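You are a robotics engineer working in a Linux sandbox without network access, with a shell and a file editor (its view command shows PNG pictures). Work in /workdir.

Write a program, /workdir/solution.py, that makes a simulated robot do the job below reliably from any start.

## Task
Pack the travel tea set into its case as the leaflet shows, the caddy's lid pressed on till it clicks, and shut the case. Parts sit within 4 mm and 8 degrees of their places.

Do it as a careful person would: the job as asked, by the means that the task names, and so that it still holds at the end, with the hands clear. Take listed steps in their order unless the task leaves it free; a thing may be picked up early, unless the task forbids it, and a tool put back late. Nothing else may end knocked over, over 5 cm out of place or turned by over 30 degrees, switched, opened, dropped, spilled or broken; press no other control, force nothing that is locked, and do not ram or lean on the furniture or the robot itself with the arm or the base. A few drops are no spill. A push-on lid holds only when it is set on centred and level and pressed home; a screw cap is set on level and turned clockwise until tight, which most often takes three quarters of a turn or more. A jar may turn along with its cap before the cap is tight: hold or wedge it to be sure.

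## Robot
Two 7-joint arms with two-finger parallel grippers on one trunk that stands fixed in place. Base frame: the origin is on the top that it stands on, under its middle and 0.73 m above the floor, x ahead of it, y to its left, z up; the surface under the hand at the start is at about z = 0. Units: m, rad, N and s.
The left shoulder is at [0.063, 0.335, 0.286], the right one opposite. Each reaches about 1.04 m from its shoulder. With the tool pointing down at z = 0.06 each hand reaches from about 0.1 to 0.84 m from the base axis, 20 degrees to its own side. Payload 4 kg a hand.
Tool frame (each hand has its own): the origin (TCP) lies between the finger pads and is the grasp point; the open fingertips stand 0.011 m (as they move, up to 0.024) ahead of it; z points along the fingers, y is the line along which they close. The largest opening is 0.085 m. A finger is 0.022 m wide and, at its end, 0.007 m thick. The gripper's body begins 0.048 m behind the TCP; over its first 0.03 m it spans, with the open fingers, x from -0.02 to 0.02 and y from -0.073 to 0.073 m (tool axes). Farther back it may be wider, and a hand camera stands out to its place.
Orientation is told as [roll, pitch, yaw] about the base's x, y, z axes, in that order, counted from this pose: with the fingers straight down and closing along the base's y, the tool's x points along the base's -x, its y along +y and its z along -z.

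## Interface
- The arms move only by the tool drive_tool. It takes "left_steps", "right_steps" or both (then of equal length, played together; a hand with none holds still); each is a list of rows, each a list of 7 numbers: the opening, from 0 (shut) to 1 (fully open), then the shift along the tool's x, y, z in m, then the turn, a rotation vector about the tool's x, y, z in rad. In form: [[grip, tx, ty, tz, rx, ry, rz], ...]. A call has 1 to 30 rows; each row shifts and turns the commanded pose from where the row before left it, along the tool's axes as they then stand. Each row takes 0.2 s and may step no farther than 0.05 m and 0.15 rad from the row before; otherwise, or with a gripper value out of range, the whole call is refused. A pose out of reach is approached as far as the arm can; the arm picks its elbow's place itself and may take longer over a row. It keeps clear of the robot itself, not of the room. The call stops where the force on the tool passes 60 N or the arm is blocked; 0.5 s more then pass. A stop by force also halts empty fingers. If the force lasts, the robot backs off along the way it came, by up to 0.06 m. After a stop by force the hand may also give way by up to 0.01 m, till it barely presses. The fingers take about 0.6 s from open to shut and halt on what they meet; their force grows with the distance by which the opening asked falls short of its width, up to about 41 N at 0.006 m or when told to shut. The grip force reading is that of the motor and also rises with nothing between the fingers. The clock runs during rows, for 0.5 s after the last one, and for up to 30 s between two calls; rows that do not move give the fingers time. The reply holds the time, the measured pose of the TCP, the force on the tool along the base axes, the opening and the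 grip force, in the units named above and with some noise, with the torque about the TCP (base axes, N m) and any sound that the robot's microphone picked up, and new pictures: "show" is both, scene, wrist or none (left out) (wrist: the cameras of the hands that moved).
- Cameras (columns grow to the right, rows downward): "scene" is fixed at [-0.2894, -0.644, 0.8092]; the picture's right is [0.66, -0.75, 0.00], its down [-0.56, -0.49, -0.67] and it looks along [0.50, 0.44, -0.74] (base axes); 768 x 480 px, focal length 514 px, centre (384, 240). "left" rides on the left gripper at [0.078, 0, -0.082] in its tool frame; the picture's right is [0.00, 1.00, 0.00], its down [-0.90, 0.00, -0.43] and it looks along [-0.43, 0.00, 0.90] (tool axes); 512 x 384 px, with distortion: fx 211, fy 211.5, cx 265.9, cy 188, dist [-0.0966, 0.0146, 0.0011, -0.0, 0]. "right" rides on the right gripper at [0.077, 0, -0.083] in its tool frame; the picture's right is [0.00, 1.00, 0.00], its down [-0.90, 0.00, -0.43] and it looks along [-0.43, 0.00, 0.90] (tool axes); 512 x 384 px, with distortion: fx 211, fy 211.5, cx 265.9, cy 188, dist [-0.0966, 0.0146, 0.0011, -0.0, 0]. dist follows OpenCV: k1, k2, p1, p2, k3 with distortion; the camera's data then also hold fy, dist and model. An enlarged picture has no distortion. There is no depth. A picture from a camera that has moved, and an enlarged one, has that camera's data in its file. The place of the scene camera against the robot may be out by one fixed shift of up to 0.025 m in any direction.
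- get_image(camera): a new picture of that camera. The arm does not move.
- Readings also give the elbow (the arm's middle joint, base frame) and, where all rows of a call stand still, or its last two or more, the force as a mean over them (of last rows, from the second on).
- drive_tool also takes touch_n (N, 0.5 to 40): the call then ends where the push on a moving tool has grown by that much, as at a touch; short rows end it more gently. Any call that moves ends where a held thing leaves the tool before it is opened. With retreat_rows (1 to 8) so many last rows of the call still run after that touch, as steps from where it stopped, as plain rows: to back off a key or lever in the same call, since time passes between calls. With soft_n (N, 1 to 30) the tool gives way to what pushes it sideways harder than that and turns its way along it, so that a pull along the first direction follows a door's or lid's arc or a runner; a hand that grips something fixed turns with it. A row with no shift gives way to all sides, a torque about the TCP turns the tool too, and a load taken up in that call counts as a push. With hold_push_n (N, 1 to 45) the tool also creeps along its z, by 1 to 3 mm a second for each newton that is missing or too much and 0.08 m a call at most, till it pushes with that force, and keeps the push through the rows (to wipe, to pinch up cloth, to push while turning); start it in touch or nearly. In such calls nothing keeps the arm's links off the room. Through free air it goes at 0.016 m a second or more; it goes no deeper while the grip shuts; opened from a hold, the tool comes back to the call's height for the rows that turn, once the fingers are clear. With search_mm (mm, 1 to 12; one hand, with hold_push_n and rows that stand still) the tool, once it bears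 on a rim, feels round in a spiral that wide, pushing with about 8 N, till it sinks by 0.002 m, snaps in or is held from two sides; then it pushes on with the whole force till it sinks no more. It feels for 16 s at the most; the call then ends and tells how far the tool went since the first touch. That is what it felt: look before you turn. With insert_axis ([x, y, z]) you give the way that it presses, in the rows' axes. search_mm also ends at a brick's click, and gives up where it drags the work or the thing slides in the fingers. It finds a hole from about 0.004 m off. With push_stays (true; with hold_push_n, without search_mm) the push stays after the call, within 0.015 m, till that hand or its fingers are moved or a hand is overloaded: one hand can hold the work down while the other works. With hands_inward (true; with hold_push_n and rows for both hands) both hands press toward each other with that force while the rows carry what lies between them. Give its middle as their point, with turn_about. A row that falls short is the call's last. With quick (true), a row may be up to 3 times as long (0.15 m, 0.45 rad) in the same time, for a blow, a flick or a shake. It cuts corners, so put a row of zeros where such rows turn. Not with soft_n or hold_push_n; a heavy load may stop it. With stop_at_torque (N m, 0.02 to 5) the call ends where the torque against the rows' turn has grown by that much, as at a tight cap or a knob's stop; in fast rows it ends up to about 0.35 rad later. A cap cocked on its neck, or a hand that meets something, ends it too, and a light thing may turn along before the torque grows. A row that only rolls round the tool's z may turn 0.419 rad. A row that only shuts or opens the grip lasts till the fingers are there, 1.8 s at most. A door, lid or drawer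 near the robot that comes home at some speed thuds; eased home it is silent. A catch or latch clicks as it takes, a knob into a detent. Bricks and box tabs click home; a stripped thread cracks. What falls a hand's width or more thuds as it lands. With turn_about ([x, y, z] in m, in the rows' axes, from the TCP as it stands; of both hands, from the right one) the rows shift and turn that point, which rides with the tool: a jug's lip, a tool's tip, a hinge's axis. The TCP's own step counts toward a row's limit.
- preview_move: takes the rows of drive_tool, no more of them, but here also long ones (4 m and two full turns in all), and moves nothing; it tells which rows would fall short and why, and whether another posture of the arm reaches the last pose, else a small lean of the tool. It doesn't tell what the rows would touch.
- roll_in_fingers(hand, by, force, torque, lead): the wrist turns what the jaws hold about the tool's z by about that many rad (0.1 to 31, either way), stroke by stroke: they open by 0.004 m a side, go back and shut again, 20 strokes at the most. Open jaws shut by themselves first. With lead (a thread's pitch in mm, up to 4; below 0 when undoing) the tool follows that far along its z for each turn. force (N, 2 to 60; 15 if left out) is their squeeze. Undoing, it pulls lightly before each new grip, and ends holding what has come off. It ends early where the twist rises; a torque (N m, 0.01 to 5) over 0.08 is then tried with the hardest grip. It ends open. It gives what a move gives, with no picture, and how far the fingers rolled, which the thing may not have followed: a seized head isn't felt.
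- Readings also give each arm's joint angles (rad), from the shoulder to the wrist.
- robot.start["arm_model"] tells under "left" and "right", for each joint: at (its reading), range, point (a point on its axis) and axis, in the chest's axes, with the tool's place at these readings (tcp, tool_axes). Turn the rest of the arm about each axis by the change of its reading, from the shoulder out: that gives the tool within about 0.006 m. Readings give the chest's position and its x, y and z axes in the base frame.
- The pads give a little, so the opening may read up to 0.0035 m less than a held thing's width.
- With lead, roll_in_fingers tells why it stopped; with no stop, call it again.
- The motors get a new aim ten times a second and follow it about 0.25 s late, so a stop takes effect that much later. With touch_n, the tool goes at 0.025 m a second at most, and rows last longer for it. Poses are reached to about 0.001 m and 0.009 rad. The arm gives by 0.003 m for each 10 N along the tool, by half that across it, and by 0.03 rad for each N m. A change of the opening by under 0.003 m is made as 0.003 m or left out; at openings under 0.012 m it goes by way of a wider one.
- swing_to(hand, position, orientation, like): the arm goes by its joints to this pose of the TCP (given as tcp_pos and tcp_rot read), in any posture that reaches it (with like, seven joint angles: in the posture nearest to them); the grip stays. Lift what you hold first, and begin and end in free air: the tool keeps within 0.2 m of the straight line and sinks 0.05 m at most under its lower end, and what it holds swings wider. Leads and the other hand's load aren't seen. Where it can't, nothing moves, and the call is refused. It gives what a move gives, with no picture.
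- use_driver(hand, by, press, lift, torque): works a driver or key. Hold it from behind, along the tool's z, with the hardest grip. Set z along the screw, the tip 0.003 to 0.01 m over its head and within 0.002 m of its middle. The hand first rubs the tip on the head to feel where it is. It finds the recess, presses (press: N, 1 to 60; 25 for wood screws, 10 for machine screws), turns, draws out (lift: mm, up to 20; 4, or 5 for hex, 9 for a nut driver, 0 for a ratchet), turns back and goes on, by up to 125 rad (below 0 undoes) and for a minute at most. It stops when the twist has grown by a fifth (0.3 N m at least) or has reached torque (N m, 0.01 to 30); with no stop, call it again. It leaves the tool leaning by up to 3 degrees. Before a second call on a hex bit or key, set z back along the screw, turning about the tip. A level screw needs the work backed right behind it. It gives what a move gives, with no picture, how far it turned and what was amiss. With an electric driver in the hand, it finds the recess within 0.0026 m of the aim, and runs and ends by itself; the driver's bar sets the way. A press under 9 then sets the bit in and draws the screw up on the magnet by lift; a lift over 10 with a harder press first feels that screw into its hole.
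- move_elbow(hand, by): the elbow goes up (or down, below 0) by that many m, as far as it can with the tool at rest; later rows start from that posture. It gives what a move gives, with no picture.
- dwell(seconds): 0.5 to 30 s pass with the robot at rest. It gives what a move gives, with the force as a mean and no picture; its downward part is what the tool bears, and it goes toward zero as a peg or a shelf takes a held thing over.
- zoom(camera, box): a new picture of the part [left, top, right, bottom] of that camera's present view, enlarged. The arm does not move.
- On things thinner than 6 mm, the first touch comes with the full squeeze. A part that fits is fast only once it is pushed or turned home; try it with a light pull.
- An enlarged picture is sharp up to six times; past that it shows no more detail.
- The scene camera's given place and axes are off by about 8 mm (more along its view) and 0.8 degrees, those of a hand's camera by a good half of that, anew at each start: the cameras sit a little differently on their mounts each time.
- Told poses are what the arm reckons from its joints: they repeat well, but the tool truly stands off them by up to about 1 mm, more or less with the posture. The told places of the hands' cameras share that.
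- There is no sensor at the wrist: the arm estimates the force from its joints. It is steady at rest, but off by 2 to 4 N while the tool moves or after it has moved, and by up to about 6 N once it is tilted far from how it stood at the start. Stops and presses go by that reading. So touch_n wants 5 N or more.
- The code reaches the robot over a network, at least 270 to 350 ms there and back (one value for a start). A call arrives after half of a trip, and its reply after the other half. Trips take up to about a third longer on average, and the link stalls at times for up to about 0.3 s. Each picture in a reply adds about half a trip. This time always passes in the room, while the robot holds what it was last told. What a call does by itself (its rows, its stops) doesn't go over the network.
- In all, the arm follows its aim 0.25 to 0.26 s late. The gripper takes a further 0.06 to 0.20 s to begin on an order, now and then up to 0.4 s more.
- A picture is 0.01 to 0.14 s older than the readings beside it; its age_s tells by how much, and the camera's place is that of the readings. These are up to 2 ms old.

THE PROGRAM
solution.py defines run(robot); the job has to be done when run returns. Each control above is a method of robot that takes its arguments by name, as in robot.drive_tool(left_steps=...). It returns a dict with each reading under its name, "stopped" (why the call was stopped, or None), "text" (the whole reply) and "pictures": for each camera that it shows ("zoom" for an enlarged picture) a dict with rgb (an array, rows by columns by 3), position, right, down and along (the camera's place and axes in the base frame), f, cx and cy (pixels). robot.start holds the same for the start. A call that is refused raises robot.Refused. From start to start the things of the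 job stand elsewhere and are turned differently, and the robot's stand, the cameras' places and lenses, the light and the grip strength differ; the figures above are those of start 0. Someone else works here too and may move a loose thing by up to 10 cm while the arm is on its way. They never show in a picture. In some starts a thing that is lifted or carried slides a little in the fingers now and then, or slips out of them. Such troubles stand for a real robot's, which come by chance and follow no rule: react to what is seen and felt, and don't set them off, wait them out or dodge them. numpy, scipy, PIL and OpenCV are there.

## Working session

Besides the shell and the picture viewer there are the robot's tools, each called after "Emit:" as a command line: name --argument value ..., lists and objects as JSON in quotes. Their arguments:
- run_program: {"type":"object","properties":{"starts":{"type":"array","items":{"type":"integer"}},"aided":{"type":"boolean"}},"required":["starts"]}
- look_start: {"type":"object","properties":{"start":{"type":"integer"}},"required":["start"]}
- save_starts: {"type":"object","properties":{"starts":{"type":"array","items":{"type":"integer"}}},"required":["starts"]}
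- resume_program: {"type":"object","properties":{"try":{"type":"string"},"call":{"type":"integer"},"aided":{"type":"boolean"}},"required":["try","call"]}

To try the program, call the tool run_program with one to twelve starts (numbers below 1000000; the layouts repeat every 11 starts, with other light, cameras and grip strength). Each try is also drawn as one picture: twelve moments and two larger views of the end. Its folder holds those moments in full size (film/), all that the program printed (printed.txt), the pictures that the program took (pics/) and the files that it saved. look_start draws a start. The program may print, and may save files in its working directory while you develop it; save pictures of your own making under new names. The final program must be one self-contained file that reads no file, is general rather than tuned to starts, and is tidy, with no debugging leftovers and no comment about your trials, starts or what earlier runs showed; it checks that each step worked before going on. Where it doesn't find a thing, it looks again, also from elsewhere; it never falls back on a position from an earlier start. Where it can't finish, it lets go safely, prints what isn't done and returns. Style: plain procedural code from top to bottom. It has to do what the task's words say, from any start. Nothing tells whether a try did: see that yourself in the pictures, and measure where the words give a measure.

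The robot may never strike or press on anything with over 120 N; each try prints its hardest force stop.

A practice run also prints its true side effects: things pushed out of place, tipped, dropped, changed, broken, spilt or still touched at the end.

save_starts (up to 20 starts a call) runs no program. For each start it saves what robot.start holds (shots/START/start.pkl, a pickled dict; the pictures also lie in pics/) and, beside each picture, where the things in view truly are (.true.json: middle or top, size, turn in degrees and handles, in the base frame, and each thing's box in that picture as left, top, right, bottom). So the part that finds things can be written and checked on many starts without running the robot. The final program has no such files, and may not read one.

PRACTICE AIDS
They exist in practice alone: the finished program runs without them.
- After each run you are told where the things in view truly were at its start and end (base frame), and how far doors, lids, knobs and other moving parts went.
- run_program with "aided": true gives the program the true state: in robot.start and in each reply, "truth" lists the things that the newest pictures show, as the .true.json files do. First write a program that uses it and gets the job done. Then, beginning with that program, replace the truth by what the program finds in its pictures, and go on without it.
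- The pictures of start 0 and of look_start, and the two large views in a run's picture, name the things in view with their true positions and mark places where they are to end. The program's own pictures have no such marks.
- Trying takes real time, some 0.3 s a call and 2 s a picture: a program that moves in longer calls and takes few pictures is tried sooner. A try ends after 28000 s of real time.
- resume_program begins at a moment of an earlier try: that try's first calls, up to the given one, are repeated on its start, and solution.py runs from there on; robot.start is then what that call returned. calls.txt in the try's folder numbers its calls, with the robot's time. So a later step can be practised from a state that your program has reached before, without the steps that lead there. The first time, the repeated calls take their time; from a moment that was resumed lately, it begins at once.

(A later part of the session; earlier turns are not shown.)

```bash
cd /workdir/dev; cat src/40_shapes.py src/50_vision.py
```

```text
# ---------------------------------------------------------------- how the things look

# A cue is the way in which the colour changes (red, green, blue) on going outward over an edge.
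ANY, LIGHTER, DARKER = (0, 0, 0), (0.4, 0.4, 0.2), (-0.2, -0.4, -0.4)
LESS_RED, LESS_YELLOW, LESS_BLUE, DULLER = (-1, 1, 0), (-0.3, -0.3, 0.6), (0.5, 0.3, -0.8), (-0.5, -0.5, 0.2)

# Colours as ranges of log(red / green) and log(green / blue), counted from those of the grey table.
COLOURS = {
    'grey': ((-0.07, 0.07), (-0.12, 0.12)), 'glass': ((-0.13, 0.16), (-0.08, 0.32)), 'aqua': ((-0.2, -0.06), (-0.08, 0.12)),
    'red': ((0.17, 0.7), (0, 0.27)), 'brown': ((0.24, 0.55), (0.05, 0.6)), 'green': ((-1.2, -0.12), (0, 0.6)),
    'gold': ((0.1, 0.45), (0.68, 1.6)), 'yellow': ((0.1, 0.3), (0.52, 0.85)), 'blue': ((-0.4, -0.07), (-0.8, -0.17)),
    'wood': ((0.15, 0.32), (0.27, 0.58)),
}

# Where in the case the rim of an empty pocket looks like a part's outline.
LOOKALIKES = [('pot', (*POCKETS[0][:2], 0)), ('scoop', (*SLOT[:2], 11))] + [('pot lid', (x, y, 17)) for x, y, _ in POCKETS[2:]]

# An edge shows as an outline (one of its faces is turned to the camera), as a crease (both are), or
# inside a vessel, through its mouth.
OUTLINE, CREASE, INSIDE = 1, 2, 3


def edge(points, along, outward, face, other_face, cue, shows):
    """Samples of an edge, each with seven rows of three numbers."""
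    return np.stack(np.broadcast_arrays(points, along, outward, face, other_face, cue, [shows] * 3), 1).astype(float)


def moved(T, edges):
    edges = edges.copy()
    edges[:, :5] = turned(T, edges[:, :5])
    edges[:, 0] += origin(T)
    return edges


def circle(count=48, phase=0.):
    angles = 2 * np.pi * (np.arange(count) + phase) / count
    return np.c_[np.cos(angles), np.sin(angles), 0 * angles]


def ring(radius, height, cue, wall=Z, shows=CREASE, count=48):
    """A circular edge between a level face and a wall that faces this way at the ring's +x side."""
    out = circle(count)
    return edge(radius * out + height * Z, np.cross(Z, out), out, Z, wall[0] * out + wall[2] * Z, cue, shows)


def underside(radius, height, count=48):
    """A circular edge of a face that is turned down."""
    return moved(about(X, np.pi), ring(radius, -height, ANY, count=count))


def outline(profile, cue, count=48):
    """The silhouette of a body of revolution, from its (radius, height) corners, foot first."""
    profile, out = np.array(profile, float), circle(count)
    slopes = unit(np.vstack([(1, 0), np.diff(profile, axis=0), (-1, 0)]))
    edges = []
    for k, (radius, height) in enumerate(profile):
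        faces = [dz * out - dr * Z for dr, dz in slopes[k:k + 2]]
        edges.append(edge(radius * out + height * Z, np.cross(Z, out), out, *faces, cue, OUTLINE))
    for a, b, (dr, dz) in zip(profile, profile[1:], slopes[1:]):
        faces = [dz * circle(count, phase) - dr * Z for phase in (-0.5, 0.5)]
        pieces = int(norm(b - a) / 3 + 0.5)
        for radius, height in a + np.outer((np.arange(pieces) + 0.5) / max(pieces, 1), b - a):
            edges.append(edge(radius * out + height * Z, dr * out + dz * Z, out, *faces, cue, OUTLINE))
    return np.vstack(edges)


def tube(line, cue):
    """The silhouette of a bent tube through (x, z, radius) points."""
    edges = []
    for (x0, z0, r0), (x1, z1, r1) in zip(line, line[1:]):
        piece = outline([(r0, 0), (r1, np.hypot(x1 - x0, z1 - z0))], cue, 24)[48:]
        edges.append(moved(pose((x0, 0, z0), Y * np.arctan2(x1 - x0, z1 - z0)), piece))
    return np.vstack(edges)


def line(a, b, outward, cue, faces=(Z, Z), shows=CREASE, step=4.):
    a, b = np.array(a, float), np.array(b, float)
    count = int(norm(b - a) / step) + 1
    points = a + np.outer((np.arange(count) + 0.5) / count, b - a)
    return edge(points, unit(b - a), outward, *faces, cue, shows)


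def polygon(corners, height, cue, step=4.):
    """The edges of a flat figure whose corners run counterclockwise."""
    corners = np.c_[corners, np.full(len(corners), height)]
    return np.vstack([line(a, b, unit(np.cross(b - a, Z)), cue, step=step)
                      for a, b in zip(corners, np.roll(corners, -1, 0))])


def rectangle(x, y, length, width):
    return [(x - length, y - width), (x + length, y - width), (x + length, y + width), (x - length, y + width)]


def prism(section, length, cue, step, shows=OUTLINE):
    """The edges of a bar along x, from the counterclockwise (y, z) corners of its section."""
    corners = np.c_[np.zeros(len(section)), section]
    faces = unit(np.cross(np.roll(corners, -1, 0) - corners, X))
    edges = []
    for a, b, face, before in zip(corners, np.roll(corners, -1, 0), faces, np.roll(faces, 1, 0)):
        edges.append(line(a - length * X, a + length * X, face + before, cue, (face, before), shows, step))
        edges += [line(a + length * end, b + length * end, face + end, cue, (face, end), shows, step / 2)
                  for end in (X, -X)]
    return np.vstack(edges)


def spouted(edges, spout):
    """A ring of 96 samples of the pitcher's rim, drawn out to its spout."""
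    off = np.abs(np.arange(96) - 48)
    edges[:, 0] += spout * np.maximum(1 - off / 9, 0)[:, None] ** 1.5 * circle(96)
    edges[:, 1] = unit(np.roll(edges[:, 0], -1, 0) - np.roll(edges[:, 0], 1, 0))
    return edges[(off % 2 == 1) | (off < 9) & (off > 0)]


def spots(colour, radius, height, face=Z, count=12):
    """Colour marks in a circle, on a surface that faces this way at the circle's +x side."""
    return [(colour, radius * out + height * Z, face[0] * out + face[2] * Z) for out in circle(count)]


def case_look():
    """The rims of the foam's pockets and the case's walls, with marks on the foam and in the open lid."""
    edges = [moved(pose((x, y, 0)), ring(radius, FOAM_TOP, LIGHTER)) for x, y, radius in POCKETS]
    edges = [edges[0][3:-2], *edges[1:], polygon(rectangle(*SLOT), FOAM_TOP, LIGHTER, 3)]
    for out, reach, span in ((X, 125, 62 * Y), (-X, 125, 62 * Y), (-Y, 72, 115 * X), (Y, 72, 115 * X)):
        lines = [(0.2, FOAM_TOP, DULLER, (Z, -out), CREASE), (0, 30, LESS_YELLOW, (Z, -out), OUTLINE)]
        if out[1] < 1:
            lines += [(4.5, 30, LESS_BLUE, (Z, out), OUTLINE), (4.7, 0, LESS_BLUE, (-Z, out), OUTLINE)]
        for farther, height, *rest in lines:
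            middle = (reach + farther) * out + height * Z
            edges.append(line(middle - span, middle + span, out, *rest, 5))
    marks = [('yellow', (x, y, FOAM_TOP), Z) for x, y in ((-52, -60), (-52, -35), (-112, -8), (-30, -8), (18, -18),
                                                          (18, -62), (62, -12), (110, -12), (70, -64))]
    in_lid = np.transpose(every((-90, 0, 90), (-50, 0), [60]))
    marks += [('blue', point, Z) for point in placed(lid_frame(pose(), LID_OPEN), in_lid)]
    return np.vstack(edges), marks, []


def leaflet_look():
    """The leaflet's lower edge and the three pictures of the shut case above it."""
    face = about(X, np.pi / 2 - LEAFLET_LEAN)
    figures = [rectangle(121.5, 51, 51.5, 32), [(-93, 29), (-1, 11), (12, 50), (12, 73), (-78, 91), (-93, 53)],
               [(-197, 37), (-134, 26), (-125, 54), (-125, 66), (-188, 78), (-197, 53)]]
    edges = [polygon(figure, 0, LIGHTER, 8) for figure in figures] + [line(-200 * X, 200 * X, -Y, DARKER, step=12)]
    marks = [('blue', (x, y, 0)) for x in (-175, -145, -65, -20, 90, 150) for y in (48, 62)]
    marks += [('grey', (x, y, 0)) for x in (-108, 28, 56, 188) for y in (25, 50, 75)]
    return moved(face, np.vstack(edges)), [(colour, face[:3, :3] @ point, Z) for colour, point in marks], []


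@lru_cache
def look_of(kind):
    """A thing's edges, points on it with their colours, and discs (radius, height) that hide its own edges, mouth first."""
    discs = []
    if kind == 'pot':
        handle = [(x, z, 3.6) for x, z in ((28, 38.5), (38, 39), (43.2, 34.3), (43.2, 18.7), (37.6, 12.6))]
        edges = [outline([(20, 0), (26.8, 8.2), (28.9, 16), (29, 28.5), (26, 40.6), (22, 47)], ANY),
                 ring(18.4, 47, LIGHTER), ring(22, 47, ANY, X + Z), underside(20, 0), tube(handle, ANY),
                 tube([(-29.6, 26.2, 6.3), (-35.8, 31, 5.3), (-43.1, 44.7, 3.4)], ANY),
                 moved(pose((-43.1, 0, 44.7), -0.5 * Y), ring(3.4, 0, ANY, count=12))]
        marks = spots('red', 23, 44, X + 2 * Z) + spots('red', 28, 24, X) + spots('red', 15, 0, -Z)
        discs = [(28, 30), (25, 40), (21, 46.5), (28, 16)]
    elif kind == 'infuser':
        edges = [ring(21, 32, ANY), ring(16.25, 32, ANY), ring(14, 1.9, ANY, shows=INSIDE, count=32),
                 outline([(15, 0), (17.85, 4.3), (17.85, 30)], ANY), underside(21, 30.4), underside(15, 0, 32)]
        marks = spots('grey', 18.5, 32) + spots('grey', 8, 32, Z, 4) + spots('grey', 17, 14, X) + spots('grey', 9, 0, -Z)
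        discs = [(16, 32), (20.5, 30.5), (17.5, 4.5), (17.5, 17)]
    elif kind == 'pot lid':
        edges = [outline([(21.4, 7), (21.45, 9.5)], ANY), outline([(14.5, 0), (15.6, 1.2), (15.6, 6.5)], ANY, 32),
                 outline([(4.5, 15), (6.9, 17.3), (6.9, 22.2), (4, 24.5)], ANY, 16),
                 underside(14.5, 0, 32), underside(15.6, 6.9, 32)]
        marks = spots('red', 16, 11, X + 3 * Z) + spots('red', 7, 14, X + Z, 4) + spots('red', 11, 0, -Z)
        discs = [(21, 8), (15.2, 1.3)]
    elif kind == 'pitcher':
        body = outline([(22, 0), (25, 3), (25, 52)], ANY)
        edges = [spouted(ring(25.4, 62, ANY, -Z, OUTLINE, 96), 4.6), spouted(ring(22.9, 62, ANY, count=96), 4.2),
                 body[body[:, 0, 2] < 52], underside(22, 0)]
        marks = spots('glass', 14, 45) + spots('aqua', 20, 30, X, 20) + spots('glass', 14, 10, -Z)
    elif kind == 'caddy':
        neck = outline([(19.05, 44), (19.05, 56)], ANY)
        edges = [outline([(21, 0), (21.95, 1.5), (21.95, 44)], ANY), ring(21.95, 44, ANY, X), neck[neck[:, 0, 2] > 47],
                 ring(17.45, 56, LIGHTER), ring(19.05, 56, ANY), underside(21, 0)]
        marks = spots('green', 15, 50) + spots('green', 20, 10, X) + spots('green', 20, 35, X) + spots('green', 15, 0, -Z)
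        discs = [(19, 55.9), (19, 50)]
    elif kind == 'caddy lid':
        edges = [outline([(22, 0), (22, 14.2), (20.8, 16)], ANY), ring(21.5, 14.8, ANY, X),
                 underside(22, 0), underside(19.7, 0)]
        marks = spots('gold', 17, 16) + spots('gold', 8, 16, Z, 4) + spots('gold', 21, 8, X) + spots('gold', 14, 0, -Z)
    elif kind == 'cup':
        edges = [outline([(16.5, 4.7), (25, 32)], ANY), outline([(15, 0), (15, 4)], ANY, 32), ring(23.8, 32, DARKER, count=64),
                 ring(15.55, 9.3, ANY, shows=INSIDE, count=24), underside(15, 0, 32)]
        marks = spots('grey', 19, 32) + spots('grey', 8, 32, Z, 4) + spots('red', 20, 17, X - 0.3 * Z, 20) + spots('red', 10, 0, -Z)
        discs = [(22, 31.9), (16.3, 4.7), (20, 17)]
    elif kind == 'scoop':
        half = [(7, 0), (12.9, 6.5), (12.9, 15), (10.1, 15), (10.1, 7.2), (5.4, 3.3)]
        section = half + [(-y, z) for y, z in half[::-1]]
        edges = [prism(section, 45.8, ANY, 5), prism(section, 45.8, ANY, 12, CREASE)]
        marks = [('brown', (x, y, 11), 0 * Z) for x in np.arange(-40, 41, 16) for y in (-8, 8)]
    elif kind == 'floors':
        edges, marks = [moved(pose((x, y, 0)), ring(radius - 0.3, 8.3, ANY)) for x, y, radius in POCKETS], []
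    elif kind == 'lid':
        corners = circle(12, 0.5)[:, :2]
        shell = prism(6 * corners + np.sign(corners) * [71.1, 124.1], 26, ANY, 10)
        edges = [moved(pose(56 * Z, np.pi / 2 * Y), shell), prism(rectangle(-85, 38, 8.5, 2), 15.7, LESS_RED, 6)]
        marks = [('blue', (x, y, LID_TOP), Z) for x in (-100, 0, 100) for y in (-50, 50)]
    else:
        return case_look() if kind == 'case' else leaflet_look()
    return np.vstack(edges), marks, discs


# ---------------------------------------------------------------- measuring in pictures

def camera(picture):
    """The camera's pose for this picture, with the measured error of its mount taken out."""
    return picture['eye'] @ state['lens'][picture['hand']]


def pixels(picture, points):
    """Where points, given in the camera's frame, lie in the picture."""
    return points[..., :2] / np.maximum(points[..., 2:], 1) * picture['f'] + picture['centre']


def in_picture(picture, spots, margin=3):
    return ((spots > margin) & (spots < np.array(picture['rgb'].shape[1::-1]) - 1 - margin)).all(-1)


def finger_solids(T, opening):
    """The gripper as blocks that hide things from its own camera."""
    tip, half = fingertip(opening), opening / 2
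    solids = [block(T, 20, 75, -110, -50)]
    for side in (1, -1):
        solids += [block(T @ shift(Y, side * (half + middle)), length, width, tip - back, tip - front)
                   for middle, length, width, back, front in
                   ((4, 11.5, 3.8, 40, -0.5), (11, 8, 5, 40, 5), (20, 14, 12, 45, 30), (20, 20, 22, 75, 40))]
    return solids


def in_sight(eye, points, solids):
    """Whether the straight ways from the points to the eye are free."""
    ways = eye - points
    steps = np.r_[2, np.arange(4, 60, 3), np.arange(60, norm(ways, axis=-1).max(initial=0) - 30, 7)]
    return clearance(points[:, None] + unit(ways)[:, None] * steps[:, None], 0., solids, 1.) > 0.2


def facing(kind, T):
    """The numbers of the edge samples that a thing shows to a camera in whose frame it stands at T;
    of those that the camera sees in one place, only one."""
    edges, _, discs = look_of(kind)
    sight, shows = origin(inv(T)) - edges[:, 0], edges[:, 6, 0]
    shown = (dot(edges[:, 3], sight) > 0) * 1 + (dot(edges[:, 4], sight) > 0) == shows
    for radius, height in discs[::-1]:
        share = (height - edges[:, 0, 2]) / sight[:, 2]
        under = (share > 0) & (norm((edges[:, 0] + share[:, None] * sight)[:, :2], axis=1) < radius)
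        shown = np.where(shows == INSIDE, under, shown & ~under)
    for number in state['packed'] if kind == 'case' else ():
        shown &= gap(edges[:, 0], part_solids(STEPS[number][0], pose(STEPS[number][1]))[0]) > 2
    numbers = np.flatnonzero(shown)
    points = placed(T, edges[numbers, 0])
    cells = np.round((points[:, 0] + 1j * points[:, 1]) / points[:, 2] * T[2, 3] / 1.5)
    return numbers[np.sort(np.unique(cells, return_index=True)[1])]


def edge_peaks(picture, edges, width):
    """The best places for each edge (camera frame) within width of it: offsets in mm, and strengths."""
    points = edges[:, 0]
    across = unit(np.cross(edges[:, 1], points))
    across *= np.where(dot(across, edges[:, 2]) < 0, -1, 1)[:, None]
    scale = picture['f'] / points[:, 2] / norm(across[:, :2], axis=1)
    half = int(np.clip(2 * width * np.median(scale), 5, 70)) + 5
    steps = np.arange(-half, half + 1) * 0.5
    spots = np.float32(pixels(picture, points)[:, None] + unit(across[:, :2])[:, None] * steps[:, None])
    aside = unit(across[:, 1::-1] * [1, -1])[:, None] * np.clip(0.6 * np.median(scale), 0.6, 2)
    colours = sum(cv2.remap(picture['rgb'], (spots + k * aside).astype(np.float32), None, cv2.INTER_LINEAR,
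                            borderMode=cv2.BORDER_REPLICATE) for k in (-1, 0, 1)) / 3
    level = gaussian_filter1d(colours, 8, axis=1) + 12
    change = 5 * gaussian_filter1d(colours, 1.6, axis=1, order=1) / level
    cues = edges[:, 5, None]
    rise = np.where(cues.any(-1), dot(change, cues), norm(change, axis=-1) * 0.58)
    before, here, after = rise[:, 3:-5], rise[:, 4:-4], rise[:, 5:-3]
    height = np.where((here > before) & (here >= after), here, 0).clip(0)
    fine = 0.25 * (before - after) / np.minimum(before - 2 * here + after, -1e-9)
    best = np.argsort(-height, axis=1)[:, :4]
    height, offset = (np.take_along_axis(a, best, 1) for a in (height, steps[4:-4] + fine.clip(-0.5, 0.5)))
    strength = height ** 2 / (height ** 2 + 0.05 ** 2)
    if 'new' in picture:
        strength *= cv2.remap(picture['new'], np.take_along_axis(spots, best[..., None] + 4, 1), None, cv2.INTER_NEAREST)
    return across, offset / scale[:, None], strength, 1 / scale


def agreement(offsets, strengths, tolerance):
    """For each edge sample, how well its best peak agrees, and that peak's offset."""
    weights = strengths * np.exp(-0.5 * (offsets / tolerance[:, None]) ** 2)
    best = weights.argmax(-1)[..., None]
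    return np.take_along_axis(weights, best, -1)[..., 0], np.take_along_axis(offsets, best, -1)[..., 0]


def shown_edges(kind, picture, T, solids):
    """The edges, in their own frame, that this picture shows of a thing at T in the camera's frame."""
    edges = look_of(kind)[0][facing(kind, T)]
    total = len(edges)
    edges = edges[in_picture(picture, pixels(picture, placed(T, edges[:, 0])))]
    points = placed(camera(picture) @ T, edges[:, 0])
    edges = edges[in_sight(origin(camera(picture)), points, solids + picture['fingers'])]
    return edges, len(edges) / max(total, 1)


def adjust(kind, pictures, place, spreads, solids, widths, start=0.):
    """Finds the numbers, expected to be 0 give or take their spreads, at which place(numbers, picture)
    puts a thing's edges on those in the pictures. Also returns the share of its edges that agree and
    the share that is in view, both in the last picture."""
    spreads, dice = np.array(spreads, float), np.random.default_rng(0)
    guess = start / spreads
    for width in widths:
        rows = []
        for picture in pictures:
            T = place(guess * spreads, picture)
            edges, shown = shown_edges(kind, picture, T, solids)
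            if len(edges) >= 8:
                across, offsets, strengths, pixel = edge_peaks(picture, moved(T, edges), width)
                nudged = np.array([place((guess + 0.01 * e) * spreads, picture) for e in np.eye(len(guess))])
                slopes = 100 * dot(placed(nudged - T, edges[:, 0]), across).T
                rows.append((slopes, offsets, strengths, 0.2 + 0.4 * pixel))
        if len(edges) < 8:
            return guess * spreads, 0., shown
        slopes, offsets, strengths, tolerance = (np.concatenate(column) for column in zip(*rows))
        tries = 48 if width > 1.5 else 1
        chosen = (strengths * dice.random((tries, *strengths.shape))).argmax(-1)
        weights = np.take_along_axis(strengths, chosen.T, 1).T * (dice.random(chosen.shape) < 12 / len(slopes))
        weights[0], misses = 0, np.take_along_axis(offsets, chosen.T, 1).T
        steps, blur = np.zeros((tries, len(guess))), 0
        for blur in (width / 3, width / 5, width / 8, width / 12, 0, 0):
            weighted = slopes.T * (weights / tolerance ** 2 / 2)[:, None]
            pull = dot(weighted, misses[:, None]) - (guess + steps) * (weights.any(1)[:, None])
            steps = steps + np.linalg.solve(weighted @ slopes + np.eye(len(guess)), pull[..., None])[..., 0]
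            weights, misses = agreement(offsets - (steps @ slopes.T)[..., None], strengths, tolerance + blur)
        best = np.argmax(weights.mean(1) - 0.003 * dot(guess + steps, guess + steps))
        guess = guess + steps[best]
    return guess * spreads, weights[best, -len(edges):].mean(), shown


def fit(kind, pictures, T, spreads, solids, widths=(7, 3, 1), pivot=None):
    """Refines a thing's pose; the spreads are for shifts and turns in the pivot's frame."""
    pivot = T if pivot is None else pivot
    rest = inv(pivot) @ T
    numbers, score, shown = adjust(kind, pictures, lambda n, p: inv(camera(p)) @ pivot @ pose(n[:3], n[3:]) @ rest,
                                   spreads, solids, widths)
    return pivot @ pose(numbers[:3], numbers[3:]) @ rest, score, shown
```

```bash
cd /workdir/dev; cat src/55_detect.py src/60_robot.py
```

```text
# ---------------------------------------------------------------- finding things in pictures

def tints(rgb):
    return -np.diff(np.log(cv2.GaussianBlur(rgb, (0, 0), 1.5) + 8), axis=-1)


def colour_maps(picture):
    """For each colour, how well each pixel has it."""
    tint = tints(picture['rgb']) - state['white'][picture['hand']]
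    ranges = np.array(list(COLOURS.values()), np.float32)[:, None, None]
    excess = np.maximum(np.maximum(ranges[..., 0] - tint, tint - ranges[..., 1]), 0)
    return np.exp(-dot(excess, excess) / 0.05 ** 2)


def edge_maps(picture):
    """For eight directions, how clearly a sharp edge runs across that direction at or next to each pixel."""
    logs = np.log(cv2.GaussianBlur(picture['rgb'], (0, 0), 0.7) + 12)
    down, right = np.gradient(logs, axis=(0, 1))
    change = np.array([0.58 * norm(right * np.cos(a) + down * np.sin(a), axis=-1) for a in np.arange(8) * np.pi / 8])
    maps = []
    for ridge in np.maximum(change - np.roll(change, 4, 0), 0).astype(np.float32):
        sharp = np.maximum(ridge - cv2.GaussianBlur(ridge, (0, 0), 4), 0) ** 2
        maps.append(cv2.GaussianBlur(cv2.dilate(sharp / (sharp + 0.018 ** 2), np.ones((3, 3))), (0, 0), 0.7))
    return (np.array(maps) - 0.8 * np.roll(maps, 4, 0)) * picture.get('new', 1)


def without_known(picture, but=None):
    """The picture with a mask that plays down the edges of the case and of the known parts, but for that one."""
    mask = np.ones(picture['rgb'].shape[:2], np.float32)
    things = [(part['kind'], part['pose'], part) for part in state['parts'] if part is not but]
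    for kind, T, thing in [('case', state['case'], 'case'), ('floors', state['case'], None)] + things:
        T = inv(camera(picture)) @ T
        edges = moved(T, shown_edges(kind, picture, T, scenery(thing, but))[0])
        ends = pixels(picture, edges[:, None, 0] + edges[:, None, 1] * [[-2.5], [2.5]])
        for (a, b), depth in zip(np.round(ends).astype(int).tolist(), edges[:, 0, 2]):
            cv2.line(mask, a, b, 0.5, int(2 * picture['f'] / depth) + 1)
    return dict(picture, new=mask)


def spot_under(picture, spots, height):
    """Where the rays through these pixels meet a level plane."""
    flat = (spots - picture['centre']) / picture['f']
    eye = camera(picture)
    rays = turned(eye, np.concatenate([flat, np.ones(flat.shape[:-1] + (1,))], -1))
    return origin(eye) + rays * (height - eye[2, 3]) / np.minimum(rays[..., 2:], -0.1)


def coarsened(picture, grain):
    """The picture shrunk so that a pixel covers about that many mm of the table."""
    size = np.array(picture['rgb'].shape[1::-1])
    depth = placed(inv(camera(picture)), spot_under(picture, size[None] / 2, 30))[0, 2]
    factor = np.clip(np.round(128 * depth / picture['f'] / grain), 16, 128) / 128
    shrunk = {name: cv2.resize(picture[name], None, fx=factor, fy=factor, interpolation=cv2.INTER_AREA)
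              for name in ('rgb', 'new') if name in picture}
    return dict(picture, **shrunk, f=picture['f'] * factor, centre=(picture['centre'] + 0.5) * factor - 0.5)


def middle_of(kind):
    return shift(Z, max(sizes[3] for sizes in KINDS[kind]['blocks']) / 2 if kind in KINDS else 0)


def ground(spots):
    """About how high the surface is that things stand on at these spots."""
    if state['case'] is None:
        return np.full(len(spots), BOARD_TOP / 2)
    return np.where(gap(spots * [1, 1, 0] + 4 * Z, case_solids()[0]) < 0, FOAM_TOP - 2, BOARD_TOP / 2)


@lru_cache
def stances(kind, fallen):
    """The ways in which a thing may stand, as poses of its middle above the ground."""
    if kind not in KINDS:
        return pose(-BOARD_TOP / 2 * Z, np.outer(np.radians(np.arange(0, 360, 3)), Z))
    if kind == 'scoop':
        roll, yaw = np.radians(every([0, 15, -15] + [55, -55, 90, -90] * fallen, np.arange(0, 180, 6)))
        return middle_of(kind) @ about(Z, yaw) @ about(X, roll)
    tilts = [(0, 1), (14, 8), (27, 12)] + [(45, 16), (68, 20), (90, 24), (107, 24), (135, 16), (180, 1)] * fallen
    return middle_of(kind) @ pose(turn=np.vstack([np.radians(tilt) * circle(count) for tilt, count in tilts]))


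@lru_cache
def marks_of(kind):
    colours, points, faces = zip(*look_of(kind)[1])
    return np.array([list(COLOURS).index(colour) for colour in colours]), np.array(points, float), unit(np.array(faces))


def shown_marks(kind, T):
    """Colour numbers and places of the marks that a thing shows to a camera in whose frame it stands at T."""
    colours, points, faces = marks_of(kind)
    aslant = dot(faces, unit(origin(inv(T)) - points))
    shown = aslant >= min(0.35, aslant.max())
    return colours[shown], placed(T, points[shown])


def template(kind, picture, T):
    """Map numbers and pixels of a thing's edges and colour marks, for T in the camera's frame."""
    edges = look_of(kind)[0][facing(kind, T)]
    if kind == 'pot':
        edges = edges[norm(edges[:, 0, :2], axis=1) < 29.2]
    edges = edges[np.linspace(0, len(edges) - 1, 72 if kind in KINDS else 150).astype(int)]
    points = placed(T, edges[:, 0])
    across = np.cross(turned(T, edges[:, 1]), points)
    ways = np.round(np.arctan2(across[:, 1], across[:, 0]) * 8 / np.pi).astype(int) % 8
    colours, marks = shown_marks(kind, T)
    spots = [np.round(pixels(picture, p)).astype(int) for p in (points, marks)]
    return (ways, spots[0]), (8 + colours, spots[1])


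def sweep(picture, kinds, spots, grain, fallen=False):
    """(score, kind, pose) for the good matches in the picture near the spots, best first."""
    picture, patch, pad = coarsened(picture, grain), 32, 160
    maps = np.pad(np.concatenate([edge_maps(picture), colour_maps(picture)]), ((0, 0), (pad, pad), (pad, pad)))
    windows = sliding_window_view(maps, (patch, patch), axis=(1, 2))
    to_camera, found = inv(camera(picture)), []

    def matches(channels, places):
        columns, rows = np.clip(places + pad - patch // 2, 0, np.array(windows.shape[2:0:-1]) - 1).T
        return windows[channels, rows, columns].mean(0)

    centres = np.transpose(every(*[np.arange(patch // 2, n, patch) for n in picture['rgb'].shape[1::-1]]))
    under = spot_under(picture, centres, 30)
    near = norm((under[:, None] - spots)[..., :2], axis=-1).min(1) < 25 + 20 * grain
    for (centre, height), kind in product(zip(centres[near], ground(under[near])), kinds):
        for stance in stances(kind, fallen):
            T, level = stance.copy(), stance[2, 3] + height
            T[:3, 3] = spot_under(picture, centre, level)
            seen = to_camera @ T @ inv(middle_of(kind))
            if not len(facing(kind, seen)):
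                continue
            edges, marks = template(kind, picture, seen)
            colour = matches(*marks)
            scores = matches(*edges) * (0.3 + 0.7 * colour) - (0.02 if fallen else 0.1) * tilt_of(T)
            if scores.max() > 0.25:
                row, column = np.unravel_index(scores.argmax(), scores.shape)
                T[:3, 3] = spot_under(picture, centre + [column, row] - patch // 2, level)
                found.append((scores.max(), kind, T @ inv(middle_of(kind))))
            if kind in KINDS and not fallen and tilt_of(T) < 0.1 and (colour.max() < 0.25 or scores.max() < 0.15 and kind != 'scoop'):
                break
    return sorted(found, key=lambda match: -match[0])


def colour_at(picture, maps, colours, points):
    """How well the picture has these colours at these points of the camera's frame; 0 outside it."""
    spots = pixels(picture, points)
    inside = in_picture(picture, spots)
    columns, rows = np.moveaxis(np.where(inside[..., None], spots, 0).astype(int), -1, 0)
    return maps[colours, rows, columns] * inside


def colour_score(kind, picture, maps, T):
    return colour_at(picture, maps, *shown_marks(kind, inv(camera(picture)) @ T)).mean()


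def centre_of(kind, T):
    return origin(T @ middle_of(kind))


def oddness(kind, T, solids):
    """How much a part's pose tells against it: by leaning, by floating free or by sinking into
    something. It may lie in another part's hollow."""
    points = placed(T, look_of(kind)[0][::3, 0])
    over_table, over_things = points[:, 2].min(), clearance(points, 0., solids)
    sunk = max(-over_table - 2, -clearance(points, 0., scenery(*state['parts'])) - 3, min(-over_things - 3, 3), 0)
    afloat = max(min(over_table - BOARD_TOP, over_things) - 3, 0)
    off_rest = np.abs(upset_of(T) - np.radians(KINDS[kind]['rests'])).min()
    return (0.15 if over_things > 8 else 0.05) * off_rest + 0.015 * upset_of(T) + 0.02 * (sunk + afloat)


def turn_spout(kind, picture, T, solids, span=180):
    """The part at T, turned about its axis, by that many degrees at most, if its spout clearly fits better so."""
    def evidence(yaw):
        S, score, _ = fit(kind, [picture], T @ about(Z, yaw), (0.5, 0.5, 0.5, 0.01, 0.01, 0.08), solids, (3, 1))
        count = len(shown_edges(kind, picture, inv(camera(picture)) @ S, solids)[0])
        return (score - 0.5) * count + 4.5 * (yaw == 0), S

    if KINDS[kind]['same'] != 1:
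        return T
    return max(map(evidence, np.radians(np.arange(-span, span + 1, 9))), key=lambda result: result[0])[1]


def seats_for(kind):
    """The places in the case that are ready for a part of this kind."""
    return [state['case'] @ pose(spot) for number, (its_kind, spot, _, host) in enumerate(STEPS)
            if its_kind == kind and number not in state['packed'] and (host is None or host in state['packed'])]


def recognise(picture, kinds, spot, fallen, known=None):
    """(rating, kind, pose) for each of the kinds that may stand at the spot of a close picture, best first.
    The part that is known to be there, if any, gives one more pose to begin from."""
    picture = without_known(picture, known) if fallen else picture
    solids, maps, found = scenery(known), colour_maps(picture), []
    matches = [match for match in sweep(picture, kinds, spot[None], 0.7, fallen)
               if norm((centre_of(*match[1:]) - spot)[:2]) < 32]
    spreads = (5, 5, 6 if fallen else 4, 0.12, 0.12, 0.1)

    def rated(kind, T, widths):
        T, score, shown = fit(kind, [picture], T, spreads, solids, widths, pose(centre_of(kind, T)))
        rating = score * min(shown / 0.75, 1) - oddness(kind, T, solids)
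        return rating * min(0.3 + 1.4 * colour_score(kind, picture, maps, T), 1), kind, T

    def evidence(result):
        rating, kind, T = result
        return (rating - 0.25) * len(shown_edges(kind, picture, inv(camera(picture)) @ T, solids)[0]) ** 0.8

    for kind in kinds:
        starts = [T for score, its_kind, T in matches if its_kind == kind and score > 0.6 * matches[0][0]]
        starts = starts[:10] + [T for T in starts[10:] if tilt_of(T) < 0.1][:2] + ([known['pose']] if known else [])
        starts += [T for T in seats_for(kind) if fallen and norm((origin(T) - spot)[:2]) < 32]
        if starts:
            rating, _, T = best = max((rated(kind, T, (5, 2, 1)) for T in starts), key=evidence)
            if fallen and kind != 'scoop':
                flips = T @ middle_of(kind) @ pose(turn=np.pi * np.array([X, Y])) @ inv(middle_of(kind))
                rating, _, T = max([best] + [rated(kind, flip, (5, 2, 1)) for flip in flips], key=evidence)
            T = T @ about(Z, yaw_of(inv(T) @ known['pose'])) if known and KINDS[kind]['same'] == 1 else T
            found.append(rated(kind, turn_spout(kind, picture, T, solids) if rating > 0.2 else T, (3, 1, 1)))
    return sorted(found, key=lambda result: -result[0])
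# ---------------------------------------------------------------- working the robot

def call(control, **arguments):
    reply = getattr(state['robot'], control)(**arguments)
    state['now'] = {**state['now'], **reply}
    state['sounds'] += str(reply.get('heard') or '') + ' '
    return reply


def reading(name):
    return np.array(state['now'][state['hand'] + '_' + name])


def tool_pose():
    return pose(1000 * reading('tcp_pos'), Rotation.from_euler('xyz', reading('tcp_rot')).as_rotvec()) @ FINGERS_DOWN


def aim():
    """The pose that the working hand was last told."""
    return state['aim'][state['hand']]


def drive(poses, **options):
    """Leads the working hand through the poses, a row for each. Returns why it stopped early, or None."""
    hand = state['hand']
    for chunk in np.split(poses, range(30, len(poses), 30)):
        steps = inv(np.concatenate([[aim()], chunk[:-1]])) @ chunk
        rows = np.c_[np.full(len(chunk), state['grip'][hand] / FULL_OPENING), origin(steps) / 1000, turn_of(steps)]
        stopped = call('drive_tool', **{hand + '_steps': rows.tolist()}, **options)['stopped']
        path = between([aim(), *chunk], 0.2, 0.002) if stopped else chunk[-1:]
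        state['aim'][hand] = path[np.argmin(np.dot([1, 100], apart(path, tool_pose())))]
        if 'now the measured' in str(stopped):
            state['aim'][hand] = tool_pose()
        if state['load'] and ('left the tool' in str(stopped) or 1000 * reading('opening') < 4.5):
            state['load'], state['missed'] = None, (origin(tool_pose()), True)
            raise RuntimeError('a part slipped out of the fingers')
        if stopped:
            return stopped
    return None


def set_grip(opening):
    """Opens or shuts the fingers and returns the opening at which they halt."""
    if opening != state['grip'][state['hand']]:
        state['grip'][state['hand']] = opening
        drive(aim()[None])
    return 1000 * reading('opening')


def glide(T, step=10., **options):
    """Moves the tool straight to T. Returns why it stopped early, or None."""
    return drive(between([aim(), T], step, step / 200)[1:], **options)


def tool_balls():
    balls, load = gripper_balls(1000 * reading('opening')), state['load']
    return np.vstack([balls, part_balls(load['kind'], load['pose'])]) if load else balls


def held_solids():
    return part_solids(state['load']['kind'], tool_pose() @ state['load']['pose']) if state['load'] else []


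def follow(path, gaps):
    """Drives along a close path, slowly where the gaps to things are small."""
    distances, angles = apart(path[:-1], path[1:])
    near = minimum_filter1d(gaps, 11)[1:]
    time = np.cumsum(np.maximum(distances / np.clip(1.2 * near, 9, 36), angles / np.clip(near / 250, 0.05, 0.11)))
    if drive(path[1:][np.r_[np.diff(time.astype(int)) > 0, True]]):
        state['astray'] = True
        raise RuntimeError('the arm met something on its way')
    if np.dot(apart(tool_pose(), aim()), (1 / 2.5, 1 / 0.04)) > 1.3:
        drive(aim()[None])
        distance, angle = apart(tool_pose(), aim())
        print('OFF', distance, angle, reading('joint angles'))
        state['aim'][state['hand']] = tool_pose() if distance > 2 or angle > 0.025 else aim()
        if distance > 8 or angle > 0.06:
            state['cramped'] = True
            raise RuntimeError('the arm fell short of its aim')


def swing(T):
    """Takes the arm by its joints to T, into the posture that the planning takes for granted. Returns whether it could."""
    hand = state['hand']
    try:
        call('swing_to', hand=hand, position=(origin(T) / 1000).tolist(), like=posture(hand, T)[0].tolist(),
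             orientation=Rotation.from_matrix((T @ FINGERS_DOWN)[:3, :3]).as_euler('xyz').tolist())
    except state['robot'].Refused as e:
        print('REFUSED', e)
        return False
    arrived = np.dot(apart(tool_pose(), T), (1 / 2, 1 / 0.025)) < 1
    print('SWUNG TO', apart(tool_pose(), T), reading('joint angles'), posture(hand, T)[0])
    state['aim'][hand] = T if arrived else tool_pose()
    return True


def straighten_arm():
    """Brings the elbow up again where it has sagged, and unwinds the shoulder where there is room for that."""
    hand = state['hand']
    joints, elbow = posture(hand, aim())[:2]
    wound = abs(reading('joint angles')[0] - joints[0])
    if norm(1000 * reading('elbow') - elbow) > (140 if wound < 0.55 else 40):
        call('move_elbow', hand=hand, by=0.3)
        wound = abs(reading('joint angles')[0] - joints[0])
    sway = 700 * max(abs(joints[1]), abs(reading('joint angles')[1])) * (1 - np.cos(min(wound, np.pi) / 2))
    if wound > 0.8 and clearance(*arm_balls(hand, aim(), tool_balls()), solids_for(hand), 250.) > min(sway, 150) + 35:
        print('UNWIND #%d' % _calls[0], round(wound, 2), round(sway), reading('joint angles'), joints)
        swing(aim())


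def travel(T):
    """Takes the working hand, with what it holds, to T. Returns False if there is no free way."""
    hand, balls = state['hand'], tool_balls()
    solids = solids_for(hand)
    path = route(hand, aim(), T, balls, solids)
    if path is None:
        return False
    effort = np.cumsum(np.r_[0, np.maximum(np.abs(np.diff(posture(hand, path)[0][:, 0])) / 0.8, 1 / 90)])
    straighten_arm()
    for leg in np.split(path, np.searchsorted(effort, np.arange(1, effort[-1] - 0.2))):
        leg = between([aim(), *leg])
        follow(leg, room(hand, leg, balls, solids)[0])
        straighten_arm()
    return True


def park():
    if not travel(rest_pose(state['hand'])):
        raise RuntimeError('there is no free way to the rest pose')


def rise_to_rest():
    """Takes the next arm from the posture that it started in up, in toward its shoulder and round to its rest pose."""
    hand = state['hand'] = state['unrested'][0]
    glide(shift(Z, max(380 - aim()[2, 3], 0)) @ aim(), 30.)
    out = (origin(aim()) - shoulder(hand)) * [1, 1, 0]
    glide(pose(380 * unit(out) - out) @ aim(), 30.)
    if not swing(rest_pose(hand)):
        park()
    state['unrested'].remove(hand)


def unwind():
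    """Takes an arm that has run into a joint's limit up into free air and into its usual posture."""
    state['cramped'] = False
    if travel(shift(Z, max(330 - aim()[2, 3], 0)) @ aim()):
        swing(aim())


def take_hand(hand):
    """Makes this the working hand; the other one rests meanwhile."""
    if hand != state['hand']:
        park()
        state['hand'] = hand


def frame_of(picture):
    axes = Rotation.from_matrix(np.c_[picture['right'], picture['down'], picture['along']])
    return pose(1000 * np.array(picture['position']), axes.as_rotvec())


def eye_at(hand, T):
    """Where the hand's camera is with the tool at T."""
    return T @ state['mount'][hand] @ state['lens'][hand]


def look(points):
    """An enlarged picture of the points from the working hand's camera."""
    hand, size = state['hand'], np.array([512., 384.])
    wide = state['wide'][hand]
    rays = placed(inv(eye_at(hand, tool_pose())), points)
    flat = rays[:, :2] / np.maximum(rays[:, 2], 0.5 * norm(rays, axis=1))[:, None]
    flat *= np.polyval([wide['dist'][1], wide['dist'][0], 1], dot(flat, flat))[:, None]
    spots = np.clip(flat * wide['f'] + [wide['cx'], wide['cy']], 0, size)
    half = size / 2 * np.clip(max(np.ptp(spots, axis=0) / size), 1 / 6, 0.99)
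    middle = np.clip((spots.min(0) + spots.max(0)) / 2, half + 1, size - half - 1)
    picture = call('zoom', camera=hand, box=[*(middle - half).tolist(), *(middle + half).tolist()])['pictures']['zoom']
    return dict(eye=frame_of(picture), hand=hand, f=picture['f'], centre=np.array([picture['cx'], picture['cy']]),
                rgb=np.asarray(picture['rgb'], np.float32), fingers=finger_solids(tool_pose(), 1000 * reading('opening')))


def around(kind, T, margin):
    """Points that enclose a thing with that margin."""
    points = placed(T, look_of(kind)[0][::5, 0])
    return np.vstack([points + margin * way for way in (X, Y, -X, -Y)])


def begin(robot):
    """Takes the start's readings."""
    state.update(robot=robot, now=robot.start, wide=robot.start['pictures'], sounds='', aim={}, mount={},
                 grip=dict.fromkeys(SIDE, FULL_OPENING), lens={hand: pose() for hand in SIDE}, white={},
                 calibrated=set(), case=None, lid=LID_OPEN, leaflet=None, sighting={}, astray=True, cramped=False,
                 parts=[], missed=(None, False), plain={}, stood=[], load=None, packed={}, shut=False, hitches=0,
                 dice=np.random.default_rng(0))
    for hand in SIDE:
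        state['hand'] = hand
        state['aim'][hand], state['mount'][hand] = tool_pose(), inv(tool_pose()) @ frame_of(robot.start['pictures'][hand])
    state['unrested'] = sorted(SIDE, key=lambda h: -SIDE[h] * state['aim'][h][1, 3])
```

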